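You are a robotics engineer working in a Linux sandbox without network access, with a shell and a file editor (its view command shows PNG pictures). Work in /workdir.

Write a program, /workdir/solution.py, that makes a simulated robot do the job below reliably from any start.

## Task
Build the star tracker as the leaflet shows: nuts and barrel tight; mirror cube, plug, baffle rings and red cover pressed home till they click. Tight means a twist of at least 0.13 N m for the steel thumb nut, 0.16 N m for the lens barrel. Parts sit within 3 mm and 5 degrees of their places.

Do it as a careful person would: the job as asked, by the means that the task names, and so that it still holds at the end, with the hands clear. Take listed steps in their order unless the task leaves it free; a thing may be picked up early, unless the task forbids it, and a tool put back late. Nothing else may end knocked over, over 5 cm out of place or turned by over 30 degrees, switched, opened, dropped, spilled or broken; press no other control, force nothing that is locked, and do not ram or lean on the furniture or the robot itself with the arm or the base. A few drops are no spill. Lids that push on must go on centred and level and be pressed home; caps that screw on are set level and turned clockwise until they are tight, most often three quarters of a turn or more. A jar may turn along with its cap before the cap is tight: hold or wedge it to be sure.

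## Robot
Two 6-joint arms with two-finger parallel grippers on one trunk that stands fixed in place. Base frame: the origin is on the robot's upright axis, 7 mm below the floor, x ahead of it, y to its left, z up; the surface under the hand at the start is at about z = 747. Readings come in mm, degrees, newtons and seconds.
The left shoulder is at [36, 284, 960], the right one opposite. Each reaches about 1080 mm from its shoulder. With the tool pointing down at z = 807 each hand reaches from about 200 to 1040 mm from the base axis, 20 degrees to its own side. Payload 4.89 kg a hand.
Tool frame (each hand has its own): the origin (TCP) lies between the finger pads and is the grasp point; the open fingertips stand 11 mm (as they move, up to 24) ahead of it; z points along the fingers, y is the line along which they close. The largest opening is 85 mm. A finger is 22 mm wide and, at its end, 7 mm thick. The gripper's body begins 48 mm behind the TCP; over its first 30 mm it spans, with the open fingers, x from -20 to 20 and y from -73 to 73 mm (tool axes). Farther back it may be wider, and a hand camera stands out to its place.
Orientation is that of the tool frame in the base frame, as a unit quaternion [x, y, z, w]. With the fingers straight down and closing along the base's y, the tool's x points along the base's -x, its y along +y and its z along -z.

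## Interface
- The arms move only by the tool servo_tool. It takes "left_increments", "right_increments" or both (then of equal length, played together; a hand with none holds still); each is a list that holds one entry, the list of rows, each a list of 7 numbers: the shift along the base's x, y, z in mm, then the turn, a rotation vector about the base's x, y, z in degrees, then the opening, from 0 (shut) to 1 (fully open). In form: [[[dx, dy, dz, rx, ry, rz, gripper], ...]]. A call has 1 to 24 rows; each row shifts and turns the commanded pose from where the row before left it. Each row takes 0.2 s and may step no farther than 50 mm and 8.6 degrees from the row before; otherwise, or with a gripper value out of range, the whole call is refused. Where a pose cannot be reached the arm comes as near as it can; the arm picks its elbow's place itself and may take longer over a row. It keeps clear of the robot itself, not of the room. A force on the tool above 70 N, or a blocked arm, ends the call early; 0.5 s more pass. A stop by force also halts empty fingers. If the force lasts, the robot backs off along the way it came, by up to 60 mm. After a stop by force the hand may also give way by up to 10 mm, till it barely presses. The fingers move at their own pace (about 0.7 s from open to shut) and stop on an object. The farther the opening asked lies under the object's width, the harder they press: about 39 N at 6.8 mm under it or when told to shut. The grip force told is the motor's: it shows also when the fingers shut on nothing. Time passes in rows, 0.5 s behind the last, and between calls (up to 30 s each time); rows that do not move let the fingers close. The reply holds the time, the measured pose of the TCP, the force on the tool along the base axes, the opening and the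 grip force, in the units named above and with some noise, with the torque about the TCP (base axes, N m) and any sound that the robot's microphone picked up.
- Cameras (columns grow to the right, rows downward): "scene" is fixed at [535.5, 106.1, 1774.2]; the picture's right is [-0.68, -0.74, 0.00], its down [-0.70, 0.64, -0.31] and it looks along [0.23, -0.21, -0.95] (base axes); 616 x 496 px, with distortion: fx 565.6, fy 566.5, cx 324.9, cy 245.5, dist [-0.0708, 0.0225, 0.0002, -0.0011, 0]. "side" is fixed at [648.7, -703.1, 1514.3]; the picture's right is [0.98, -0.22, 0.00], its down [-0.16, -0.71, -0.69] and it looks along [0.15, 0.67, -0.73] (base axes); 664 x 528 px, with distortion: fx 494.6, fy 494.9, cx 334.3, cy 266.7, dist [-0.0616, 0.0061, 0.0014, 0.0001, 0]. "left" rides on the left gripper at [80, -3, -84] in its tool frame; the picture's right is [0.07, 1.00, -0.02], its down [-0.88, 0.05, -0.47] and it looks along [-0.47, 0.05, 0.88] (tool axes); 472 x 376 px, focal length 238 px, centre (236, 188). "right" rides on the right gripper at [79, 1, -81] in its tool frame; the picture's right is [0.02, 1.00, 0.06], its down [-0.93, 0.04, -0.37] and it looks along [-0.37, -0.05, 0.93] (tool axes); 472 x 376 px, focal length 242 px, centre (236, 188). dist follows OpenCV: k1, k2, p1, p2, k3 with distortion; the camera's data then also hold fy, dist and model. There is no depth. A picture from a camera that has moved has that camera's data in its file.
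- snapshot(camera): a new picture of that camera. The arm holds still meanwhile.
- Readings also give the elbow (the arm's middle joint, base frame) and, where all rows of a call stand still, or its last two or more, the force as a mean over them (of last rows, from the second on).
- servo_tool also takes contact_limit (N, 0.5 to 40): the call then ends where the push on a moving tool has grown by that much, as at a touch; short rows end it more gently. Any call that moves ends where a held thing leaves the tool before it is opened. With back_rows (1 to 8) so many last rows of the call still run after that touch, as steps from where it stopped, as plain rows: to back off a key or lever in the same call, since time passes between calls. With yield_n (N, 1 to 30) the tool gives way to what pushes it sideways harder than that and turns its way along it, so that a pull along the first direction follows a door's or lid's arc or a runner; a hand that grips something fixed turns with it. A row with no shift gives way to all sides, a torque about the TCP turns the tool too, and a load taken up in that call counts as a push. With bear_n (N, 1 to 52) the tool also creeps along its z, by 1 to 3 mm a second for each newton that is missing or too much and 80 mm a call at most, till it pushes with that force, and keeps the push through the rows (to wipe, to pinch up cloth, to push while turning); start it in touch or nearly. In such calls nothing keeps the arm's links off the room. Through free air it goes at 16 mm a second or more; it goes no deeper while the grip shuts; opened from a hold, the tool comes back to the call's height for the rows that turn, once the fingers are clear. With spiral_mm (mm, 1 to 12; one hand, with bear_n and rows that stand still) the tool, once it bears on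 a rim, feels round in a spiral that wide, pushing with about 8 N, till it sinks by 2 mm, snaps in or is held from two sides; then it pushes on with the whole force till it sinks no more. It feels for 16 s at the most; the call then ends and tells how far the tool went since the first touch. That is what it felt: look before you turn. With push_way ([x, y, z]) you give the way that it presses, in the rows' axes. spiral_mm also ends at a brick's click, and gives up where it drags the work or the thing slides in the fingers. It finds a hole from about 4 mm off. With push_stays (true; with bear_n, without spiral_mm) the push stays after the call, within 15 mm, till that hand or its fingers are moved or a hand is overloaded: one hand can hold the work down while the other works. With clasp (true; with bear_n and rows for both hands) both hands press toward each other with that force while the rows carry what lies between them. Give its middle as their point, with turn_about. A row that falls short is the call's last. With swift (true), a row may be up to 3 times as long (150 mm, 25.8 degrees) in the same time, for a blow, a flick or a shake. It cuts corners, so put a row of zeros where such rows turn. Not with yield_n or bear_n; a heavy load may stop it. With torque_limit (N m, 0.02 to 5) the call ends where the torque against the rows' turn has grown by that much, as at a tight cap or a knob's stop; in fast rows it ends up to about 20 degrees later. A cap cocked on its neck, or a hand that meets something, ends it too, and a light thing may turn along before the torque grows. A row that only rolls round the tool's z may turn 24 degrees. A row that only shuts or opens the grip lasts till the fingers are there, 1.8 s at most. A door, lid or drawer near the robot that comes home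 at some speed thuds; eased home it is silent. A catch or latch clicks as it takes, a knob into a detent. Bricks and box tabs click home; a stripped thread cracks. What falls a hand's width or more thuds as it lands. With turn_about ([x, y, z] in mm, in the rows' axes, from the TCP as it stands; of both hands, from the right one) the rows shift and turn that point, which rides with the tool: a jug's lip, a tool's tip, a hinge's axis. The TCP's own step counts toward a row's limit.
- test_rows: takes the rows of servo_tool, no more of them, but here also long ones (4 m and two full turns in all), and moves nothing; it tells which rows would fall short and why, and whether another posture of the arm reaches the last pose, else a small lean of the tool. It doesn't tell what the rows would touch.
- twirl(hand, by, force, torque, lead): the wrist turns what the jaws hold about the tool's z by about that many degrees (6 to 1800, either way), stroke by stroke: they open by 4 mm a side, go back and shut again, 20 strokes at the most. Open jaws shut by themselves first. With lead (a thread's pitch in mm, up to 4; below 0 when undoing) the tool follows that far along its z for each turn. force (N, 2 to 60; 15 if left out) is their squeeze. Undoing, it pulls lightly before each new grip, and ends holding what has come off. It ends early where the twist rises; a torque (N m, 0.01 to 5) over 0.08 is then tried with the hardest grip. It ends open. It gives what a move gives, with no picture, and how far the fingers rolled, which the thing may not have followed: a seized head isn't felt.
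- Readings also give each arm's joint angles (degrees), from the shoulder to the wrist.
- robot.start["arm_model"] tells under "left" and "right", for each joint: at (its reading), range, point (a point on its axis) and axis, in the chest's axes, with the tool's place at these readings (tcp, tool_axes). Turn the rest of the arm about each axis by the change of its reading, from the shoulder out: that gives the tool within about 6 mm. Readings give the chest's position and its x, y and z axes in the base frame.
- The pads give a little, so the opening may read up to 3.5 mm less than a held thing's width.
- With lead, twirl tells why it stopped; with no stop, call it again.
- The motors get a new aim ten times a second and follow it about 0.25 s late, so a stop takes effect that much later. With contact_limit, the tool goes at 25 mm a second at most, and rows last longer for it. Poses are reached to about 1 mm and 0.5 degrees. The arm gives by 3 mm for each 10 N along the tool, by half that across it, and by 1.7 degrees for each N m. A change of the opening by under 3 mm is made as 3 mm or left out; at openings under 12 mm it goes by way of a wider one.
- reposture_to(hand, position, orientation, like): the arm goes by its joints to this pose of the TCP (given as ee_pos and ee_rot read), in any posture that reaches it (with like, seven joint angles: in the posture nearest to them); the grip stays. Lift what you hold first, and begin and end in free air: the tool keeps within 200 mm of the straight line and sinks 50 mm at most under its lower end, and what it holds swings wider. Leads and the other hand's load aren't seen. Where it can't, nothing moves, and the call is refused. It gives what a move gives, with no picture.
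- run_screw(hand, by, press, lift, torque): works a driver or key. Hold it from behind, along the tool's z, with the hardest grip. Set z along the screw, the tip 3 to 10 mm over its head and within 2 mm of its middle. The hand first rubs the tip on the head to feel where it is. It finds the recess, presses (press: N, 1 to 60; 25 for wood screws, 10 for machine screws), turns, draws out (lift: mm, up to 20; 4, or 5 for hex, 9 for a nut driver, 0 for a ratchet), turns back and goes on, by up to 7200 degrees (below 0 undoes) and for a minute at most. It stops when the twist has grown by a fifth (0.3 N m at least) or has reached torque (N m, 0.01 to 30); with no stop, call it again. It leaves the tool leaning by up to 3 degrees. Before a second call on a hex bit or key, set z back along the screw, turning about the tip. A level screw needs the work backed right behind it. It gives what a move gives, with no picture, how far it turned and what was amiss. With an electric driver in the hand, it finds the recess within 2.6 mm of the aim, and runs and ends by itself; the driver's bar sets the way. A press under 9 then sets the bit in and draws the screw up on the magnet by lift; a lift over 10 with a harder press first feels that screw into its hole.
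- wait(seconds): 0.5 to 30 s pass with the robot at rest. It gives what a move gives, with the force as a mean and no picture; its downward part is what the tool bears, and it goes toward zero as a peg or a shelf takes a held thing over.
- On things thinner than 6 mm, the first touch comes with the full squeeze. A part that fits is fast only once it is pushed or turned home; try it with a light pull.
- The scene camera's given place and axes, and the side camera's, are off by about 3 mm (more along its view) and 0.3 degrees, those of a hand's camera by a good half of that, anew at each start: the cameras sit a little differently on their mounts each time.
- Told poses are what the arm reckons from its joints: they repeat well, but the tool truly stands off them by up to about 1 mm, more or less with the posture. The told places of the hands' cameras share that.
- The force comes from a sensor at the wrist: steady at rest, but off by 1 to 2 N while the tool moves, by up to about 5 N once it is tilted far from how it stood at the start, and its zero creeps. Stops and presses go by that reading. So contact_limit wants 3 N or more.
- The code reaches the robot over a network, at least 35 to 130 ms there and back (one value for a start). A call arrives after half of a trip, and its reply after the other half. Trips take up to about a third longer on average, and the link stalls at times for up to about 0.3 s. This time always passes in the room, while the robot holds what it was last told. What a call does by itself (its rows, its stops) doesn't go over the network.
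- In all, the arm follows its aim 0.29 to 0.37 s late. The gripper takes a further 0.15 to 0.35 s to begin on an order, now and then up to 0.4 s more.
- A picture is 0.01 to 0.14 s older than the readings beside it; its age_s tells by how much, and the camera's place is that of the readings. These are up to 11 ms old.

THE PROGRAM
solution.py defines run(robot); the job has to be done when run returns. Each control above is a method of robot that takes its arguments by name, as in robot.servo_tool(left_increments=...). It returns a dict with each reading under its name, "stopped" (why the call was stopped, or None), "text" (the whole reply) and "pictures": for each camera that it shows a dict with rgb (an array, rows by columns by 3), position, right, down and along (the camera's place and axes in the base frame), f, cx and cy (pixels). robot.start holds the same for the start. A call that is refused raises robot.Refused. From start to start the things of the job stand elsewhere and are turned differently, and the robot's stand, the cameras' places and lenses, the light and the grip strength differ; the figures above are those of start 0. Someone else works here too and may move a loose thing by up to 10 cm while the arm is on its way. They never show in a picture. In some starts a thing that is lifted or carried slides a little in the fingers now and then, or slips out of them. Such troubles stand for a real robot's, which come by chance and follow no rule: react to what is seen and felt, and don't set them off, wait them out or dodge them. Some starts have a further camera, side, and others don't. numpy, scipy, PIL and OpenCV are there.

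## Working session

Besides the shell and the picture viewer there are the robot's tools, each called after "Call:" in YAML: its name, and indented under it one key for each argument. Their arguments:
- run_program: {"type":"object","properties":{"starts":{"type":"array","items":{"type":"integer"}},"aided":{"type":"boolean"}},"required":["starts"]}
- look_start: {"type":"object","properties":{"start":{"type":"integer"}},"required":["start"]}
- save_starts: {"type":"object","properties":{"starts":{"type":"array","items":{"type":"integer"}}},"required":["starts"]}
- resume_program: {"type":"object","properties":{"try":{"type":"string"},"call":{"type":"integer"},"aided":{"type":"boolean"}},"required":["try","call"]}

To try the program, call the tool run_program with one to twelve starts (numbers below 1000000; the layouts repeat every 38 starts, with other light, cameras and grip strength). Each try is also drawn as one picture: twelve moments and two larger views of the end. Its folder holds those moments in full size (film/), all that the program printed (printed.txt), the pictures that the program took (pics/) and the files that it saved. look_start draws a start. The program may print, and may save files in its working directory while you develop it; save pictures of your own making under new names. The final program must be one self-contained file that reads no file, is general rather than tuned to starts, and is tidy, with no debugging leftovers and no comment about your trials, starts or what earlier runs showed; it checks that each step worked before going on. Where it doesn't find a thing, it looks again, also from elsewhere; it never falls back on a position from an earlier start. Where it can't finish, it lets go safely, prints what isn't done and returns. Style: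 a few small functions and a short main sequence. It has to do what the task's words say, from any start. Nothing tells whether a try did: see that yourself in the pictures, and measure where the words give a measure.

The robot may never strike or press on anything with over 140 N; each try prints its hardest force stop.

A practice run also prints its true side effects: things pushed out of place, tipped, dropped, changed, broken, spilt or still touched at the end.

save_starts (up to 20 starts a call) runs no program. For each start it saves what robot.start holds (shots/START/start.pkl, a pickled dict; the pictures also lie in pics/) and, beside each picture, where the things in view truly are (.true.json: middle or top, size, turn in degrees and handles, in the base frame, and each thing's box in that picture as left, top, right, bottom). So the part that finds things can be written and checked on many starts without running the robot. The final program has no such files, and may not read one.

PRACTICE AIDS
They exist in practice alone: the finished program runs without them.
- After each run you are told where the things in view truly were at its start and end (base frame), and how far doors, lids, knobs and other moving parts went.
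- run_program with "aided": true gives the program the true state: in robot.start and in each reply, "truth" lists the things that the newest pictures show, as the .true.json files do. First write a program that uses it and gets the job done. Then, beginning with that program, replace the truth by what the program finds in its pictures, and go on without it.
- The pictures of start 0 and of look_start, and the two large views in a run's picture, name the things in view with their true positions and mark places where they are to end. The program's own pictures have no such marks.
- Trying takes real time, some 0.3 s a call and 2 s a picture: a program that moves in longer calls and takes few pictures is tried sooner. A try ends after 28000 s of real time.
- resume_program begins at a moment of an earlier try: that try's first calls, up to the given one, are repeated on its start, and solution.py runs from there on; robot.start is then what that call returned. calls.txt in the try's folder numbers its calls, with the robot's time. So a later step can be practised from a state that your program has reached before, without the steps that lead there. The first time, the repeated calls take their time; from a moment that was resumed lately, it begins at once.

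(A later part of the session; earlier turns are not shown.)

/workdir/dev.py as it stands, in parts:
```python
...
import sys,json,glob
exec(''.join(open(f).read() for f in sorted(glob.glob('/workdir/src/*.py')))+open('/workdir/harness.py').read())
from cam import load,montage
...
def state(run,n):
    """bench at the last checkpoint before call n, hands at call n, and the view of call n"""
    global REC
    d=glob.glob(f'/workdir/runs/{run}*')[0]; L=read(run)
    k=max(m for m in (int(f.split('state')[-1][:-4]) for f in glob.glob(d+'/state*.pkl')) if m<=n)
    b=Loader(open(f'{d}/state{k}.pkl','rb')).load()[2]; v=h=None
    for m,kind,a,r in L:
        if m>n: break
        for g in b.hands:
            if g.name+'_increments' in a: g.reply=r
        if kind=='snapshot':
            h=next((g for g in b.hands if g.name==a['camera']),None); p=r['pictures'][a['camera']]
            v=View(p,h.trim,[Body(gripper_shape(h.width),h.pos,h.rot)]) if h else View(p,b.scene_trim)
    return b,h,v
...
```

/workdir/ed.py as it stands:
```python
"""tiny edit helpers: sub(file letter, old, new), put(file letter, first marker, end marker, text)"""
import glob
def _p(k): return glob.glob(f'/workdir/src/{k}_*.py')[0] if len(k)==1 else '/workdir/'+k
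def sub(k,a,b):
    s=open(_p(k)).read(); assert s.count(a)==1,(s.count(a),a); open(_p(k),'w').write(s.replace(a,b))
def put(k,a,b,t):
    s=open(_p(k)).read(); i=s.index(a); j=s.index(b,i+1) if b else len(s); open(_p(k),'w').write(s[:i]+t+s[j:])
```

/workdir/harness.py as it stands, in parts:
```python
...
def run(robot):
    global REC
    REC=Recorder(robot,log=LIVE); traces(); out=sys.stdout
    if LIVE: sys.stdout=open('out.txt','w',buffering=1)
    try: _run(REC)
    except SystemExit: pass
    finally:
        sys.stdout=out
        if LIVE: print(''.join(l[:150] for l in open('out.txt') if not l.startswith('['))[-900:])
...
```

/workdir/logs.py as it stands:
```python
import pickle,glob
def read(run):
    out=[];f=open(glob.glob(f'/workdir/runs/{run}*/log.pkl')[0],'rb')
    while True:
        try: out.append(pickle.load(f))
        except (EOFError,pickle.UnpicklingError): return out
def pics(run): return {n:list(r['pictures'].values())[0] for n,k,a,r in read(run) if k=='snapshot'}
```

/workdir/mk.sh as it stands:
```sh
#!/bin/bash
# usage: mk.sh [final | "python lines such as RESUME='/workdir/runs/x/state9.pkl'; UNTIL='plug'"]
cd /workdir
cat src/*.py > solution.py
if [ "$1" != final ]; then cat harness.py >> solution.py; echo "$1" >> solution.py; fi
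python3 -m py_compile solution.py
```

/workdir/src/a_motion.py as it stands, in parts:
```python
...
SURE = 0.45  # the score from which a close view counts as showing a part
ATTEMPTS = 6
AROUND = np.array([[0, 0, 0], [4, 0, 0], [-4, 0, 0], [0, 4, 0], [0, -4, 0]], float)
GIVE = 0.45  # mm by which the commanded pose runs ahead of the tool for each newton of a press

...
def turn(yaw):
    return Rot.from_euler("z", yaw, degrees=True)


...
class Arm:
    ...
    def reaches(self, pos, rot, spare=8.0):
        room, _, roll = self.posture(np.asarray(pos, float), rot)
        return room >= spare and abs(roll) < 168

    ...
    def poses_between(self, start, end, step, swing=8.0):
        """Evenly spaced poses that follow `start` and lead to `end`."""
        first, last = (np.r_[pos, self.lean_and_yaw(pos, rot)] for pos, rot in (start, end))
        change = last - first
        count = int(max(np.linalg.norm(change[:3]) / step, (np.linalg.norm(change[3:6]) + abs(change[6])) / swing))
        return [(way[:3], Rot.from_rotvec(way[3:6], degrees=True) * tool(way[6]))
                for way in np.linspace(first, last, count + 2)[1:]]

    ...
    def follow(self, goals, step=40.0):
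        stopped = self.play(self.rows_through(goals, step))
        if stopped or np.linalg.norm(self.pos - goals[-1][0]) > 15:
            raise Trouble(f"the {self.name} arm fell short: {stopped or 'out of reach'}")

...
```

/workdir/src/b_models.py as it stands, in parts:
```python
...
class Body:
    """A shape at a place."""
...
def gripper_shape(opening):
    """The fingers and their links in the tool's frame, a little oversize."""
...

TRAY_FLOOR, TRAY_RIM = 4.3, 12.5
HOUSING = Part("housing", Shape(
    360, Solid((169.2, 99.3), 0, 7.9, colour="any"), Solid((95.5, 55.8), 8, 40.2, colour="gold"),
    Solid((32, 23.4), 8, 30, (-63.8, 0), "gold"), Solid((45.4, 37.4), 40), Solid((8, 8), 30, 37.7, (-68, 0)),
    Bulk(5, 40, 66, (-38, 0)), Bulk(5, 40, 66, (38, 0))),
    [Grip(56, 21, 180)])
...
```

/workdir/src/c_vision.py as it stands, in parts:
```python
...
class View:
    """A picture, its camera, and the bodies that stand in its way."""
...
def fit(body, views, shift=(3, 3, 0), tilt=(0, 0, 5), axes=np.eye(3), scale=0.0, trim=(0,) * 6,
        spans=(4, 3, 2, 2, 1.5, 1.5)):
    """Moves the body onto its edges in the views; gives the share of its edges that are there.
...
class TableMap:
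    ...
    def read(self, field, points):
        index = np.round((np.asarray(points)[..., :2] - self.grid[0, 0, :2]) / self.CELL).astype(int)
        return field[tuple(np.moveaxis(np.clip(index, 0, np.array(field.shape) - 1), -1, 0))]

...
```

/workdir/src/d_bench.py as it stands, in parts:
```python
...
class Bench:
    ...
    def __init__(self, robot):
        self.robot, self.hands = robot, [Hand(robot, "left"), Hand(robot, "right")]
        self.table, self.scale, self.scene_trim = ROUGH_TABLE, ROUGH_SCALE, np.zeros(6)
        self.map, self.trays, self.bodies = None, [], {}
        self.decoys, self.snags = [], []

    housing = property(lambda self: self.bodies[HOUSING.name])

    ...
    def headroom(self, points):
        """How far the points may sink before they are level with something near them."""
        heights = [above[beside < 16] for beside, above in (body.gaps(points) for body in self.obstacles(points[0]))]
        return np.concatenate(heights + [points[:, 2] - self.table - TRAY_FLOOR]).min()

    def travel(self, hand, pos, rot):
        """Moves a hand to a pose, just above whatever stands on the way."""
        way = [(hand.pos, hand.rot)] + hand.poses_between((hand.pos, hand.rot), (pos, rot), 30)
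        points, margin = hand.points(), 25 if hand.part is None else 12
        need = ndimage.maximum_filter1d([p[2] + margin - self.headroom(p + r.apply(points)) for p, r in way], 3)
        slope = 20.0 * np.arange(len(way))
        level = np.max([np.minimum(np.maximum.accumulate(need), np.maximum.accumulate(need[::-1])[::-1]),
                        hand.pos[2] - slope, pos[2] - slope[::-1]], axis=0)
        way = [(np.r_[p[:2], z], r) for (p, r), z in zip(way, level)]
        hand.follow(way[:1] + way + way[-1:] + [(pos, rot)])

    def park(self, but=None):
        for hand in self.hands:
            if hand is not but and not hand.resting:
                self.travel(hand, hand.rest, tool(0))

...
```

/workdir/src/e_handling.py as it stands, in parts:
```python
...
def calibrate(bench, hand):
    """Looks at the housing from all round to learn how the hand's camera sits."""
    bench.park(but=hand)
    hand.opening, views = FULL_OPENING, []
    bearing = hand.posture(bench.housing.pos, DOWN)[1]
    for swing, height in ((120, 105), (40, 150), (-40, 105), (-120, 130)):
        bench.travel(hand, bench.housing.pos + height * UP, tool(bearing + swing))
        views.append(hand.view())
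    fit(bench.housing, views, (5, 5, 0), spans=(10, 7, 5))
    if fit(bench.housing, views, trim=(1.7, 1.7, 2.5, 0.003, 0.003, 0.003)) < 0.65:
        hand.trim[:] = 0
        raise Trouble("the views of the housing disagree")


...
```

Call:
run_program:
  starts: [2,8,18,24,31,14]

```text
start 2: the program crashed; ended at 116 s after 37 calls; force stops 0; side effects: none; picture: runs/013_start2/film.png
truly, at the start (base frame, mm): tracker housing middle [772.0, -188.0, 768.0], turned -94.0 degrees; detector board middle [830.0, 13.0, 746.0], turned -153.0 degrees; lens mount middle [860.0, 131.0, 749.0], turned -105.0 degrees; purple lens cell middle [788.0, 188.0, 747.0], turned 107.0 degrees; green lens cell middle [766.0, 135.0, 747.0], turned -102.0 degrees; blue lens cell middle [762.0, 82.0, 747.0], turned -86.0 degrees; red lens cell middle [734.0, -7.0, 747.0], turned 109.0 degrees; steel thumb nut middle [678.0, -20.0, 749.0], turned -55.0 degrees; steel thumb nut middle [655.0, 77.0, 749.0], turned -135.0 degrees; lens barrel middle [722.0, -354.0, 770.0], turned 97.0 degrees; smallest baffle ring middle [700.0, -433.0, 750.0], turned 153.0 degrees; small baffle ring middle [777.0, -570.0, 750.0], turned -171.0 degrees; large baffle ring middle [815.0, -397.0, 750.0], turned 37.0 degrees; largest baffle ring middle [808.0, -463.0, 750.0], turned -71.0 degrees; baffle cover middle [666.0, -552.0, 747.0], turned 56.0 degrees; mirror cube middle [659.0, 131.0, 748.0], turned -107.0 degrees
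truly, at the end (base frame, mm): tracker housing middle [697.0, -121.0, 768.0], turned 180.0 degrees; detector board middle [830.0, 13.0, 746.0], turned -153.0 degrees; lens mount middle [860.0, 131.0, 749.0], turned -105.0 degrees; purple lens cell middle [788.0, 188.0, 747.0], turned 107.0 degrees; green lens cell middle [766.0, 135.0, 747.0], turned -102.0 degrees; blue lens cell middle [762.0, 82.0, 747.0], turned -86.0 degrees; red lens cell middle [734.0, -7.0, 747.0], turned 109.0 degrees; steel thumb nut middle [678.0, -20.0, 749.0], turned -55.0 degrees; steel thumb nut middle [655.0, 77.0, 749.0], turned -135.0 degrees; lens barrel middle [722.0, -354.0, 770.0], turned 97.0 degrees; smallest baffle ring middle [700.0, -433.0, 750.0], turned 153.0 degrees; small baffle ring middle [777.0, -570.0, 750.0], turned -171.0 degrees; large baffle ring middle [815.0, -397.0, 750.0], turned 37.0 degrees; largest baffle ring middle [808.0, -463.0, 750.0], turned -71.0 degrees; baffle cover middle [666.0, -552.0, 747.0], turned 56.0 degrees; mirror cube middle [659.0, 131.0, 748.0], turned -107.0 degrees

Traceback (most recent call last):
  File "solution.py", line 1317, in run
    try: _run(REC)
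         ~~~~^^^^^
  File "solution.py", line 1238, in run
    while to_do and attempt(bench, build_in, to_do[0]):
                    ~~~~~~~^^^^^^^^^^^^^^^^^^^^^^^^^^^
  File "solution.py", line 1312, in attempt
    return _attempt(bench,step,*a)
  File "solution.py", line 1224, in attempt
    step(bench, *arguments)
    ~~~~^^^^^^^^^^^^^^^^^^^
  File "solution.py", line 1197, in build_in
    if bench.seated is None:
       ^^^^^^^^^^^^
AttributeError: 'Bench' object has no attribute 'seated'

start 8: the program crashed; ended at 119 s after 37 calls; force stops 0; side effects: none; picture: runs/013_start8/film.png
truly, at the start (base frame, mm): tracker housing middle [884.0, -253.0, 762.0], turned 175.0 degrees; detector board middle [983.0, 24.0, 742.0], turned -151.0 degrees; lens mount middle [988.0, 202.0, 745.0], turned 68.0 degrees; purple lens cell middle [919.0, 165.0, 743.0], turned 14.0 degrees; green lens cell middle [916.0, 113.0, 743.0], turned 20.0 degrees; blue lens cell middle [895.0, 49.0, 743.0], turned -95.0 degrees; red lens cell middle [901.0, 215.0, 743.0], turned 89.0 degrees; steel thumb nut middle [826.0, 58.0, 745.0], turned 94.0 degrees; steel thumb nut middle [806.0, 100.0, 745.0], turned 147.0 degrees; lens barrel middle [671.0, -329.0, 765.0], turned -2.0 degrees; smallest baffle ring middle [779.0, -543.0, 746.0], turned 99.0 degrees; small baffle ring middle [644.0, -452.0, 746.0], turned 57.0 degrees; large baffle ring middle [765.0, -450.0, 746.0], turned 111.0 degrees; largest baffle ring middle [651.0, -552.0, 746.0], turned 8.0 degrees; baffle cover middle [807.0, -357.0, 743.0], turned -69.0 degrees; mirror cube middle [814.0, 155.0, 744.0], turned 68.0 degrees
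truly, at the end (base frame, mm): tracker housing middle [732.0, -79.0, 762.0], turned 180.0 degrees; detector board middle [983.0, 24.0, 742.0], turned -151.0 degrees; lens mount middle [988.0, 202.0, 745.0], turned 68.0 degrees; purple lens cell middle [919.0, 165.0, 743.0], turned 14.0 degrees; green lens cell middle [916.0, 113.0, 743.0], turned 20.0 degrees; blue lens cell middle [895.0, 49.0, 743.0], turned -95.0 degrees; red lens cell middle [901.0, 215.0, 743.0], turned 89.0 degrees; steel thumb nut middle [826.0, 58.0, 745.0], turned 94.0 degrees; steel thumb nut middle [806.0, 100.0, 745.0], turned 147.0 degrees; lens barrel middle [768.0, -333.0, 762.0], turned 164.0 degrees; smallest baffle ring middle [779.0, -543.0, 746.0], turned 99.0 degrees; small baffle ring middle [644.0, -452.0, 746.0], turned 57.0 degrees; large baffle ring middle [765.0, -449.0, 746.0], turned 111.0 degrees; largest baffle ring middle [651.0, -552.0, 746.0], turned 8.0 degrees; baffle cover middle [807.0, -357.0, 743.0], turned -69.0 degrees; mirror cube middle [814.0, 155.0, 744.0], turned 68.0 degrees

Traceback (most recent call last):
  File "solution.py", line 1317, in run
    try: _run(REC)
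         ~~~~^^^^^
  File "solution.py", line 1238, in run
    while to_do and attempt(bench, build_in, to_do[0]):
                    ~~~~~~~^^^^^^^^^^^^^^^^^^^^^^^^^^^
  File "solution.py", line 1312, in attempt
    return _attempt(bench,step,*a)
  File "solution.py", line 1224, in attempt
    step(bench, *arguments)
    ~~~~^^^^^^^^^^^^^^^^^^^
  File "solution.py", line 1197, in build_in
    if bench.seated is None:
       ^^^^^^^^^^^^
AttributeError: 'Bench' object has no attribute 'seated'

start 18: the program crashed; ended at 223 s after 71 calls; force stops 0; side effects: none; picture: runs/013_start18/film.png
truly, at the start (base frame, mm): tracker housing middle [935.0, -280.0, 764.0], turned 47.0 degrees; detector board middle [1023.0, -4.0, 743.0], turned -50.0 degrees; lens mount middle [976.0, 118.0, 746.0], turned -77.0 degrees; purple lens cell middle [908.0, 169.0, 744.0], turned -96.0 degrees; green lens cell middle [892.0, 91.0, 744.0], turned 128.0 degrees; blue lens cell middle [937.0, -25.0, 744.0], turned 160.0 degrees; red lens cell middle [927.0, 38.0, 744.0], turned 44.0 degrees; steel thumb nut middle [849.0, -67.0, 745.0], turned 174.0 degrees; steel thumb nut middle [864.0, 18.0, 745.0], turned 51.0 degrees; lens barrel middle [751.0, -468.0, 765.0], turned -27.0 degrees; smallest baffle ring middle [884.0, -650.0, 746.0], turned -60.0 degrees; small baffle ring middle [779.0, -543.0, 746.0], turned 0.0 degrees; large baffle ring middle [773.0, -619.0, 746.0], turned 33.0 degrees; largest baffle ring middle [858.0, -454.0, 746.0], turned -64.0 degrees; baffle cover middle [871.0, -529.0, 744.0], turned -170.0 degrees; mirror cube middle [813.0, 73.0, 745.0], turned 108.0 degrees
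truly, at the end (base frame, mm): tracker housing middle [764.0, -122.0, 764.0], turned 135.0 degrees; detector board middle [1023.0, -4.0, 743.0], turned -50.0 degrees; lens mount middle [976.0, 118.0, 746.0], turned -77.0 degrees; purple lens cell middle [908.0, 169.0, 744.0], turned -96.0 degrees; green lens cell middle [892.0, 91.0, 744.0], turned 128.0 degrees; blue lens cell middle [937.0, -25.0, 744.0], turned 160.0 degrees; red lens cell middle [927.0, 38.0, 744.0], turned 44.0 degrees; steel thumb nut middle [849.0, -67.0, 745.0], turned 174.0 degrees; steel thumb nut middle [864.0, 18.0, 745.0], turned 51.0 degrees; lens barrel middle [756.0, -467.0, 765.0], turned -37.0 degrees; smallest baffle ring middle [884.0, -650.0, 746.0], turned -60.0 degrees; small baffle ring middle [779.0, -543.0, 746.0], turned 0.0 degrees; large baffle ring middle [773.0, -619.0, 746.0], turned 33.0 degrees; largest baffle ring middle [858.0, -454.0, 746.0], turned -64.0 degrees; baffle cover middle [871.0, -529.0, 744.0], turned -170.0 degrees; mirror cube middle [813.0, 73.0, 745.0], turned 108.0 degrees
Trying again: the views of the housing disagree

Traceback (most recent call last):
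  File "solution.py", line 1317, in run
    try: _run(REC)
         ~~~~^^^^^
  File "solution.py", line 1238, in run
    while to_do and attempt(bench, build_in, to_do[0]):
                    ~~~~~~~^^^^^^^^^^^^^^^^^^^^^^^^^^^
  File "solution.py", line 1312, in attempt
    return _attempt(bench,step,*a)
  File "solution.py", line 1224, in attempt
    step(bench, *arguments)
    ~~~~^^^^^^^^^^^^^^^^^^^
  File "solution.py", line 1197, in build_in
    if bench.seated is None:
       ^^^^^^^^^^^^
AttributeError: 'Bench' object has no attribute 'seated'

start 24: the program crashed; ended at 117 s after 37 calls; force stops 0; side effects: none; picture: runs/013_start24/film.png
truly, at the start (base frame, mm): tracker housing middle [873.0, -204.0, 777.0], turned 147.0 degrees; detector board middle [867.0, -23.0, 757.0], turned -11.0 degrees; lens mount middle [953.0, 124.0, 759.0], turned -130.0 degrees; purple lens cell middle [840.0, 68.0, 758.0], turned -157.0 degrees; green lens cell middle [786.0, 64.0, 758.0], turned 96.0 degrees; blue lens cell middle [923.0, 204.0, 758.0], turned -13.0 degrees; red lens cell middle [867.0, 134.0, 758.0], turned 2.0 degrees; steel thumb nut middle [728.0, 118.0, 759.0], turned 59.0 degrees; steel thumb nut middle [769.0, 130.0, 759.0], turned -43.0 degrees; lens barrel middle [694.0, -348.0, 779.0], turned 116.0 degrees; smallest baffle ring middle [840.0, -530.0, 760.0], turned -19.0 degrees; small baffle ring middle [831.0, -331.0, 760.0], turned -3.0 degrees; large baffle ring middle [703.0, -536.0, 760.0], turned -90.0 degrees; largest baffle ring middle [697.0, -447.0, 760.0], turned 19.0 degrees; baffle cover middle [826.0, -457.0, 758.0], turned 58.0 degrees; mirror cube middle [794.0, 166.0, 759.0], turned 72.0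 degrees
truly, at the end (base frame, mm): tracker housing middle [721.0, -78.0, 777.0], turned 165.0 degrees; detector board middle [867.0, -23.0, 757.0], turned -11.0 degrees; lens mount middle [953.0, 124.0, 759.0], turned -130.0 degrees; purple lens cell middle [840.0, 68.0, 758.0], turned -157.0 degrees; green lens cell middle [786.0, 64.0, 758.0], turned 96.0 degrees; blue lens cell middle [923.0, 204.0, 758.0], turned -13.0 degrees; red lens cell middle [867.0, 134.0, 758.0], turned 2.0 degrees; steel thumb nut middle [728.0, 118.0, 759.0], turned 59.0 degrees; steel thumb nut middle [769.0, 130.0, 759.0], turned -43.0 degrees; lens barrel middle [737.0, -321.0, 779.0], turned 179.0 degrees; smallest baffle ring middle [840.0, -529.0, 760.0], turned -19.0 degrees; small baffle ring middle [832.0, -329.0, 760.0], turned -3.0 degrees; large baffle ring middle [702.0, -534.0, 760.0], turned -90.0 degrees; largest baffle ring middle [697.0, -445.0, 760.0], turned 19.0 degrees; baffle cover middle [826.0, -456.0, 758.0], turned 58.0 degrees; mirror cube middle [794.0, 166.0, 759.0], turned 72.0 degrees

Traceback (most recent call last):
  File "solution.py", line 1317, in run
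    try: _run(REC)
         ~~~~^^^^^
  File "solution.py", line 1238, in run
    while to_do and attempt(bench, build_in, to_do[0]):
                    ~~~~~~~^^^^^^^^^^^^^^^^^^^^^^^^^^^
  File "solution.py", line 1312, in attempt
    return _attempt(bench,step,*a)
  File "solution.py", line 1224, in attempt
    step(bench, *arguments)
    ~~~~^^^^^^^^^^^^^^^^^^^
  File "solution.py", line 1197, in build_in
    if bench.seated is None:
       ^^^^^^^^^^^^
AttributeError: 'Bench' object has no attribute 'seated'

start 31: the program crashed; ended at 136 s after 41 calls; force stops 0; side effects: none; picture: runs/013_start31/film.png
truly, at the start (base frame, mm): tracker housing middle [680.0, -241.0, 772.0], turned -37.0 degrees; detector board middle [937.0, -55.0, 750.0], turned 113.0 degrees; lens mount middle [937.0, 90.0, 753.0], turned -94.0 degrees; purple lens cell middle [864.0, 55.0, 751.0], turned -28.0 degrees; green lens cell middle [843.0, -16.0, 751.0], turned -77.0 degrees; blue lens cell middle [859.0, 105.0, 751.0], turned -96.0 degrees; red lens cell middle [842.0, -85.0, 751.0], turned -64.0 degrees; steel thumb nut middle [793.0, 40.0, 753.0], turned -153.0 degrees; steel thumb nut middle [773.0, -8.0, 753.0], turned 41.0 degrees; lens barrel middle [708.0, -451.0, 774.0], turned -14.0 degrees; smallest baffle ring middle [691.0, -538.0, 754.0], turned -26.0 degrees; small baffle ring middle [810.0, -500.0, 754.0], turned 22.0 degrees; large baffle ring middle [752.0, -668.0, 754.0], turned -161.0 degrees; largest baffle ring middle [782.0, -607.0, 754.0], turned -32.0 degrees; baffle cover middle [663.0, -621.0, 751.0], turned -179.0 degrees; mirror cube middle [763.0, -70.0, 752.0], turned 131.0 degrees
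truly, at the end (base frame, mm): tracker housing middle [700.0, -188.0, 772.0], turned 180.0 degrees; detector board middle [937.0, -55.0, 750.0], turned 113.0 degrees; lens mount middle [937.0, 90.0, 753.0], turned -94.0 degrees; purple lens cell middle [864.0, 55.0, 751.0], turned -28.0 degrees; green lens cell middle [843.0, -16.0, 751.0], turned -77.0 degrees; blue lens cell middle [859.0, 105.0, 751.0], turned -96.0 degrees; red lens cell middle [842.0, -85.0, 751.0], turned -64.0 degrees; steel thumb nut middle [793.0, 40.0, 753.0], turned -153.0 degrees; steel thumb nut middle [773.0, -8.0, 753.0], turned 41.0 degrees; lens barrel middle [708.0, -451.0, 774.0], turned -14.0 degrees; smallest baffle ring middle [691.0, -538.0, 754.0], turned -26.0 degrees; small baffle ring middle [810.0, -500.0, 754.0], turned 22.0 degrees; large baffle ring middle [752.0, -668.0, 754.0], turned -161.0 degrees; largest baffle ring middle [782.0, -607.0, 754.0], turned -32.0 degrees; baffle cover middle [663.0, -621.0, 751.0], turned -179.0 degrees; mirror cube middle [763.0, -70.0, 752.0], turned 131.0 degrees

Traceback (most recent call last):
  File "solution.py", line 1317, in run
    try: _run(REC)
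         ~~~~^^^^^
  File "solution.py", line 1238, in run
    while to_do and attempt(bench, build_in, to_do[0]):
                    ~~~~~~~^^^^^^^^^^^^^^^^^^^^^^^^^^^
  File "solution.py", line 1312, in attempt
    return _attempt(bench,step,*a)
  File "solution.py", line 1224, in attempt
    step(bench, *arguments)
    ~~~~^^^^^^^^^^^^^^^^^^^
  File "solution.py", line 1197, in build_in
    if bench.seated is None:
       ^^^^^^^^^^^^
AttributeError: 'Bench' object has no attribute 'seated'

start 14: the program crashed; ended at 134 s after 42 calls; force stops 0; side effects: none; picture: runs/013_start14/film.png
truly, at the start (base frame, mm): tracker housing middle [729.0, -84.0, 766.0], turned -13.0 degrees; detector board middle [862.0, -5.0, 745.0], turned 178.0 degrees; lens mount middle [890.0, 159.0, 748.0], turned 170.0 degrees; purple lens cell middle [782.0, 11.0, 746.0], turned -70.0 degrees; green lens cell middle [788.0, 151.0, 746.0], turned 119.0 degrees; blue lens cell middle [790.0, 79.0, 746.0], turned 104.0 degrees; red lens cell middle [817.0, 230.0, 746.0], turned -30.0 degrees; steel thumb nut middle [684.0, 28.0, 747.0], turned -161.0 degrees; steel thumb nut middle [718.0, 112.0, 747.0], turned 72.0 degrees; lens barrel middle [754.0, -272.0, 768.0], turned 156.0 degrees; smallest baffle ring middle [738.0, -358.0, 749.0], turned -81.0 degrees; small baffle ring middle [896.0, -440.0, 749.0], turned 127.0 degrees; large baffle ring middle [882.0, -328.0, 749.0], turned 17.0 degrees; largest baffle ring middle [751.0, -436.0, 749.0], turned -125.0 degrees; baffle cover middle [881.0, -239.0, 746.0], turned -69.0 degrees; mirror cube middle [705.0, 163.0, 747.0], turned -58.0 degrees
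truly, at the end (base frame, mm): tracker housing middle [724.0, -89.0, 766.0], turned 165.0 degrees; detector board middle [862.0, -5.0, 745.0], turned 178.0 degrees; lens mount middle [890.0, 159.0, 748.0], turned 170.0 degrees; purple lens cell middle [782.0, 11.0, 746.0], turned -70.0 degrees; green lens cell middle [788.0, 151.0, 746.0], turned 119.0 degrees; blue lens cell middle [790.0, 79.0, 746.0], turned 104.0 degrees; red lens cell middle [817.0, 230.0, 746.0], turned -30.0 degrees; steel thumb nut middle [684.0, 28.0, 747.0], turned -161.0 degrees; steel thumb nut middle [718.0, 112.0, 747.0], turned 72.0 degrees; lens barrel middle [754.0, -272.0, 768.0], turned 156.0 degrees; smallest baffle ring middle [738.0, -358.0, 749.0], turned -81.0 degrees; small baffle ring middle [896.0, -440.0, 749.0], turned 127.0 degrees; large baffle ring middle [882.0, -328.0, 749.0], turned 17.0 degrees; largest baffle ring middle [751.0, -436.0, 749.0], turned -125.0 degrees; baffle cover middle [881.0, -239.0, 746.0], turned -69.0 degrees; mirror cube middle [705.0, 163.0, 747.0], turned -58.0 degrees

Traceback (most recent call last):
  File "solution.py", line 1317, in run
    try: _run(REC)
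         ~~~~^^^^^
  File "solution.py", line 1238, in run
    while to_do and attempt(bench, build_in, to_do[0]):
                    ~~~~~~~^^^^^^^^^^^^^^^^^^^^^^^^^^^
  File "solution.py", line 1312, in attempt
    return _attempt(bench,step,*a)
  File "solution.py", line 1224, in attempt
    step(bench, *arguments)
    ~~~~^^^^^^^^^^^^^^^^^^^
  File "solution.py", line 1197, in build_in
    if bench.seated is None:
       ^^^^^^^^^^^^
AttributeError: 'Bench' object has no attribute 'seated'
```

```bash
cd /workdir && for s in 8 18 31; do grep -v "plan_grasp\|spot\|survey\|=====\|set_down" runs/013_start$s/out.txt | sed 's/np.float64//; s/array//' | cut -c1-135; done; grep -h "check_housing\|map_parts\|take_h" runs/013_start{2,24,14}/out.txt | cut -c1-120; python3 -m pyflakes --version
```

```text
[5 22s] fit take_housing [ 887.3 -252.1  725.3]/175.4 d [ 0.1  0.  -0.7] [ 0.  0. -0.] sup 0.94 
[10 46s] seize  housing right c0.0 [ 887.3 -252.1  765.7] [ 0.   0.  -4.6] o20 True {'tolerance': 7} -> r[ 887.2 -252.4  765.3]w52.0 
[10 46s] best map_parts [ 878.7 -255.8  731.8]/175.2 d [-1.   0.6  0. ] [ 0.   0.  -0.8] sup 0.89
[10 46s] work_place   -> [732.  -79.2 731.8]/180.0 
[17 72s] best check_housing [732.1 -78.5 731.8]/-180.0 d [0.1 0.7 0. ] [0. 0. 0.] sup 0.97
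[19 77s] feel_height  r[731.8 -78.3 791.2]w36.4  ->  
[27 94s] fit calibrate [731.4 -79.2 731.8]/179.8 d [-0.7 -0.7  0. ] [ 0.   0.  -0.2] sup 0.50 (([0., 0., 0.]), (0.9285714285714286))
[27 94s] fit calibrate [731.6 -79.3 731.8]/179.9 d [ 0.2 -0.2  0. ] [0.  0.  0.1] sup 0.91 (([-0.9,  0.1, -0.2]), (0.9285714285714286))
[37 119s] fit calibrate [730.7 -79.7 731.8]/179.8 d [-0.8 -0.4  0. ] [ 0.   0.  -0.1] sup 0.46 (([0., 0., 0.]), (0.9285714285714286))
[37 119s] fit calibrate [730.8 -79.7 731.8]/179.8 d [0.1 0.  0. ] [0. 0. 0.] sup 0.91 (([-0.5,  0.7, -1. ]), (0.9285714285714286))
[5 21s] fit take_housing [ 937.  -276.3  730.1]/47.1 d [ 0.3 -0.3  4.1] [ 0.   0.  -0.2] sup 0.85 
[10 43s] seize  housing right c0.3 [ 937.  -276.3  770.5] [ 0.   0.  47.1] o20 True {'tolerance': 7} -> r[ 936.4 -276.2  770.2]w53.1 
[10 43s] best map_parts [ 940.2 -281.5  732.4]/46.8 d [ 0.8 -0.1  0. ] [ 0.   0.  -1.2] sup 0.92
[10 43s] work_place   -> [ 764.4 -122.4  732.4]/135.0 
[17 70s] best check_housing [ 763.5 -124.1  732.4]/135.0 d [-0.9 -1.7  0. ] [0. 0. 0.] sup 0.92
[20 80s] feel_height  r[ 764.  -124.8  793.2]w36.8  ->  
[29 98s] fit calibrate [ 764.3 -124.2  733. ]/134.8 d [ 0.9 -0.1  0. ] [ 0.   0.  -0.2] sup 0.31 (([0., 0., 0.]), (0.9482142857142858))
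[29 98s] fit calibrate [ 764.3 -124.6  733. ]/135.0 d [-0.  -0.4  0. ] [0.  0.  0.2] sup 0.53 (([-0.3, -0.4, -1.2]), (0.948214285714285
Trying again: the views of the housing disagree
[37 122s] fit take_housing [ 768.  -125.3  733.9]/134.9 d [-0.1  0.1  0.9] [0. 0. 0.] sup 0.89 
[42 143s] seize  housing left c0.1 [ 768.  -125.3  774.2] [  0.    0.  -45.1] o21 True {'tolerance': 7} -> l[ 768.2 -124.7  774.4]w53.1
[42 143s] best map_parts [ 768.7 -122.6  733.9]/135.1 d [0.7 1.1 0. ] [ 0.   0.  -0.9] sup 0.86
[42 143s] work_place   -> [ 764.4 -122.4  733.9]/135.0 
[49 166s] best check_housing [ 765.5 -121.6  733.9]/135.1 d [1.1 0.8 0. ] [0.  0.  0.1] sup 0.91
[51 172s] feel_height  l[ 765.2 -121.5  792.7]w36.8  ->  
[61 197s] fit calibrate [ 765.7 -121.9  732.5]/134.5 d [ 0.2 -0.3  0. ] [ 0.   0.  -0.5] sup 0.08 (([0., 0., 0.]), (0.9482142857142858)
[61 197s] fit calibrate [ 764.3 -121.6  732.5]/135.1 d [-1.4  0.3  0. ] [0.  0.  0.6] sup 0.85 (([-1.3, -2.2, -0.5]), (0.94821428571428
[71 223s] fit calibrate [ 764.1 -121.1  732.5]/134.9 d [-0.2  0.5  0. ] [ 0.   0.  -0.2] sup 0.43 (([0., 0., 0.]), (0.9482142857142858)
[71 223s] fit calibrate [ 764.  -121.4  732.5]/135.0 d [-0.1 -0.3  0. ] [0.  0.  0.1] sup 0.93 (([-0.1, -1.2,  0.1]), (0.94821428571428
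[6 24s] fit take_housing [ 677.6 -239.4  742. ]/-36.5 d [ 0. -0. -0.] [ 0.  0. -0.] sup 0.81 
[11 46s] seize  housing left c0.5 [ 677.6 -239.4  782.4] [  0.    0.  -36.5] o20 True {'tolerance': 7} -> l[ 677.9 -239.1  782.8]w55.4 
[11 46s] best map_parts [ 671.4 -243.1  736.6]/-36.5 d [-0.6  0.6  0. ] [ 0.   0.  -0.5] sup 0.93
[11 46s] work_place   -> [ 699.6 -187.2  736.6]/180.0 
[18 74s] best check_housing [ 699.1 -188.   736.6]/180.0 d [-0.5 -0.8  0. ] [ 0.  0. -0.] sup 0.86
[21 85s] feel_height  l[ 699.1 -187.7  800.4]w38.6  ->  
[31 110s] fit calibrate [ 699.2 -187.6  738.6]/-179.9 d [0.1 0.5 0. ] [0.  0.  0.1] sup 0.18 (([0., 0., 0.]), (0.9892857142857142))
[31 110s] fit calibrate [ 699.2 -188.2  738.6]/180.0 d [ 0.  -0.6  0. ] [ 0.   0.  -0.1] sup 0.87 (([ 0.2, -1.7,  0.6]), (0.98928571428
[41 136s] fit calibrate [ 699.5 -188.1  738.6]/179.9 d [0.2 0.1 0. ] [ 0.   0.  -0.1] sup 0.51 (([0., 0., 0.]), (0.9892857142857142))
[41 136s] fit calibrate [ 699.4 -188.   738.6]/179.9 d [-0.   0.1  0. ] [ 0.  0. -0.] sup 0.89 (([-0.1,  0.8, -2.1]), (0.98928571428571
[5 22s] fit take_housing [ 771.1 -188.1  739.3]/-94.1 d [ 0.7  1.  -2.7] [0.  0.  0.5] sup 0.95 
[10 44s] best map_parts [ 764.5 -182.5  734.5]/-94.1 d [ 1.9 -0.6  0. ] [0.  0.  1.9] sup 0.95
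[17 70s] best check_housing [ 699.4 -120.   734.5]/-179.9 d [-0.2  2.4  0. ] [0.  0.  0.1] sup 0.88
[5 22s] fit take_housing [ 875.3 -204.8  740.9]/146.8 d [ 0.3 -0.  -1.1] [ 0.   0.  -0.2] sup 0.89 
[10 44s] best map_parts [ 872.2 -209.5  747.1]/146.8 d [-0.7  1.4  0. ] [ 0.   0.  -1.2] sup 0.88
[17 70s] best check_housing [721.1 -78.  747.1]/165.2 d [-0.1  1.2  0. ] [0.  0.  0.2] sup 0.93
[6 24s] fit take_housing [731.9 -86.2 727.5]/-13.5 d [-0.2 -0.1  1.5] [ 0.   0.  -0.1] sup 0.93 
[11 46s] best map_parts [731.9 -79.3 732.3]/-13.4 d [ 0.5 -1.2  0. ] [ 0.   0.  -1.4] sup 0.80
[19 75s] best check_housing [723.1 -87.9 732.3]/165.4 d [1.9 2.1 0. ] [0.  0.  0.4] sup 0.91
python3.13: No module named pyflakes
```

```bash
cd /workdir && python3 - <<'E'
from ed import *
sub('d','''        self.decoys, self.snags = [], []
''','''        self.decoys, self.snags = [], []
        self.seated = self.fitter = None
''')
sub('e','''    fit(bench.housing, views, (5, 5, 0), spans=(10, 7, 5))
    if fit(bench.housing, views, trim=(1.7, 1.7, 2.5, 0.003, 0.003, 0.003)) < 0.65:''','''    if fit(bench.housing, views, trim=(1.7, 1.7, 2.5, 0.003, 0.003, 0.003), spans=(12, 10, 8, 6, 5, 4, 3, 2, 2, 1.5)) < 0.65:''')
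put('d','    def travel','    def park','''    def travel(self, hand, pos, rot):
        """Moves a hand to a pose, above whatever stands on the way and, if it can, above any loose part."""
        way = [(hand.pos, hand.rot)] + hand.poses_between((hand.pos, hand.rot), (pos, rot), 30)
        points, margin = hand.points(), 25 if hand.part is None else 12
        need = ndimage.maximum_filter1d([p[2] + margin - self.headroom(p + r.apply(points)) for p, r in way], 3)
        need = np.minimum(np.maximum.accumulate(need), np.maximum.accumulate(need[::-1])[::-1])
        cruise = self.table + (len(way) > 3) * TALLEST_PART - rot.apply(points)[:, 2].min()
        slope = 20.0 * np.arange(len(way))
        wish = np.maximum(cruise, np.maximum(hand.pos[2] - slope, pos[2] - slope[::-1]))
        way = [(next((high for high in (np.r_[p[:2], z] for z in np.arange(most, least, -10)) if hand.reaches(high, r, 4)),
                     np.r_[p[:2], least]), r) for (p, r), least, most in zip(way, need, wish)]
        hand.follow(way + [(pos, rot)])

''')
sub('b','TRAY_FLOOR, TRAY_RIM = 4.3, 12.5','TRAY_FLOOR, TRAY_RIM, TALLEST_PART = 4.3, 12.5, 78.0')
sub('d','''        need = np.minimum(np.maximum.accumulate(need), np.maximum.accumulate(need[::-1])[::-1])
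''','''        need = np.minimum(np.maximum.accumulate(need), np.maximum.accumulate(need[::-1])[::-1])
        need = np.maximum(need, min(hand.pos[2], pos[2]))
''')
E
cat > t9.py <<'E'
exec(open('dev.py').read())
for run in sorted(glob.glob('runs/013*')):
    run=run[5:]; L=read(run); S=[(n,a['camera'],r['pictures'][a['camera']]) for n,k,a,r in L if k=='snapshot']
    for l in [l for l in open(f'runs/{run}/out.txt') if 'fit calibrate' in l][::2]:
        n=int(l.split()[0][1:]); pos=np.array(l.split('[')[2].split(']')[0].split(),float)-np.array(l.split(' d [')[1].split(']')[0].split(),float); yaw=float(l.split('/')[1].split()[0]); s=float(l.split('float64(')[1].split(')')[0])
        trim=np.zeros(6); V=[]
        for m,c,p in [x for x in S if x[0]<=n][-4:]:
            r=[r for k,_,a,r in L if k==m-1][0]; V.append(View(p,trim,[Body(gripper_shape(85),r[c+'_ee_pos'],Rot.from_quat(r[c+'_ee_rot']))]))
        B=Body(HOUSING.shape,pos,turn(yaw),s); print(run,n,round(fit(B,V,trim=(1.7,1.7,2.5,.003,.003,.003),spans=(12,10,8,6,5,4,3,2,2,1.5)),2),trim[:3],np.degrees(trim[3:])*10)
E
python3 t9.py; ./mk.sh ""
```

```text
013_start14 32 0.86 [-0.4 -1.2  1.4] [ 2.6 -1.6 -0.4]
013_start14 42 0.91 [ 1.2  1.1 -3.3] [ 2.8  0.5 -0.1]
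013_start18 29 0.9 [-1.4 -2.2 -1.7] [ 1.9 -0.5 -0.2]
013_start18 61 0.88 [-1.4 -2.4 -1. ] [ 1.2 -0.2  0.1]
013_start18 71 0.93 [-0.1 -1.1  0. ] [ 1.5 -2.1 -1.1]
013_start2 27 0.11 [0.7 1.1 4.1] [-0.2  0.3  0. ]
013_start2 37 0.09 [ 0.1 -0.4  9.8] [-0.   0.   0.1]
013_start24 27 0.91 [-0.3  0.4 -0.6] [ 0.8 -0.4 -0.1]
013_start24 37 0.9 [-1.1  1.8 -4.4] [2.3 1.3 0.7]
013_start31 31 0.88 [ 0.2 -1.7  0.6] [0.5 0.1 0.1]
013_start31 41 0.89 [-0.1  0.8 -2.1] [0.5 0.9 0.4]
013_start8 27 0.91 [-1.   0.1 -0.2] [ 1.4 -0.1  0.2]
013_start8 37 0.91 [-0.4  0.7 -1. ] [ 0.3 -1.4 -0.5]
```

```bash
cd /workdir && python3 - <<'E'
from ed import *
sub('d','cruise = self.table + (len(way) > 3) * TALLEST_PART - rot.apply(points)[:, 2].min()','cruise = self.table + CRUISE * (hand.part is None and len(way) > 3)')
sub('d','"""Moves a hand to a pose, above whatever stands on the way and, if it can, above any loose part."""','"""Moves a hand to a pose over whatever stands on the way; a load is carried low."""')
sub('b','TRAY_FLOOR, TRAY_RIM, TALLEST_PART = 4.3, 12.5, 78.0','TRAY_FLOOR, TRAY_RIM = 4.3, 12.5')
sub('a','ATTEMPTS = 6\n','ATTEMPTS = 6\nCRUISE = 105.0  # at this height over the table an empty hand clears any loose part\n')
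sub('d','hand.follow(way + [(pos, rot)])','hand.follow(way[:1] + way + way[-1:] + [(pos, rot)])')
sub('logs.py',"glob.glob(f'/workdir/runs/{run}*/log.pkl')[0]","sorted(glob.glob(f'/workdir/runs/{run}*/log.pkl'),key=len)[0]")
sub('dev.py',"glob.glob(f'/workdir/runs/{run}*')[0]","sorted(glob.glob(f'/workdir/runs/{run}*'),key=len)[0]")
sub('harness.py',"    except SystemExit: pass\n","    except SystemExit: pass\n    except Exception: print(traceback.format_exc(limit=-2))\n")
E
./mk.sh ""
```

```text
(no output)
```

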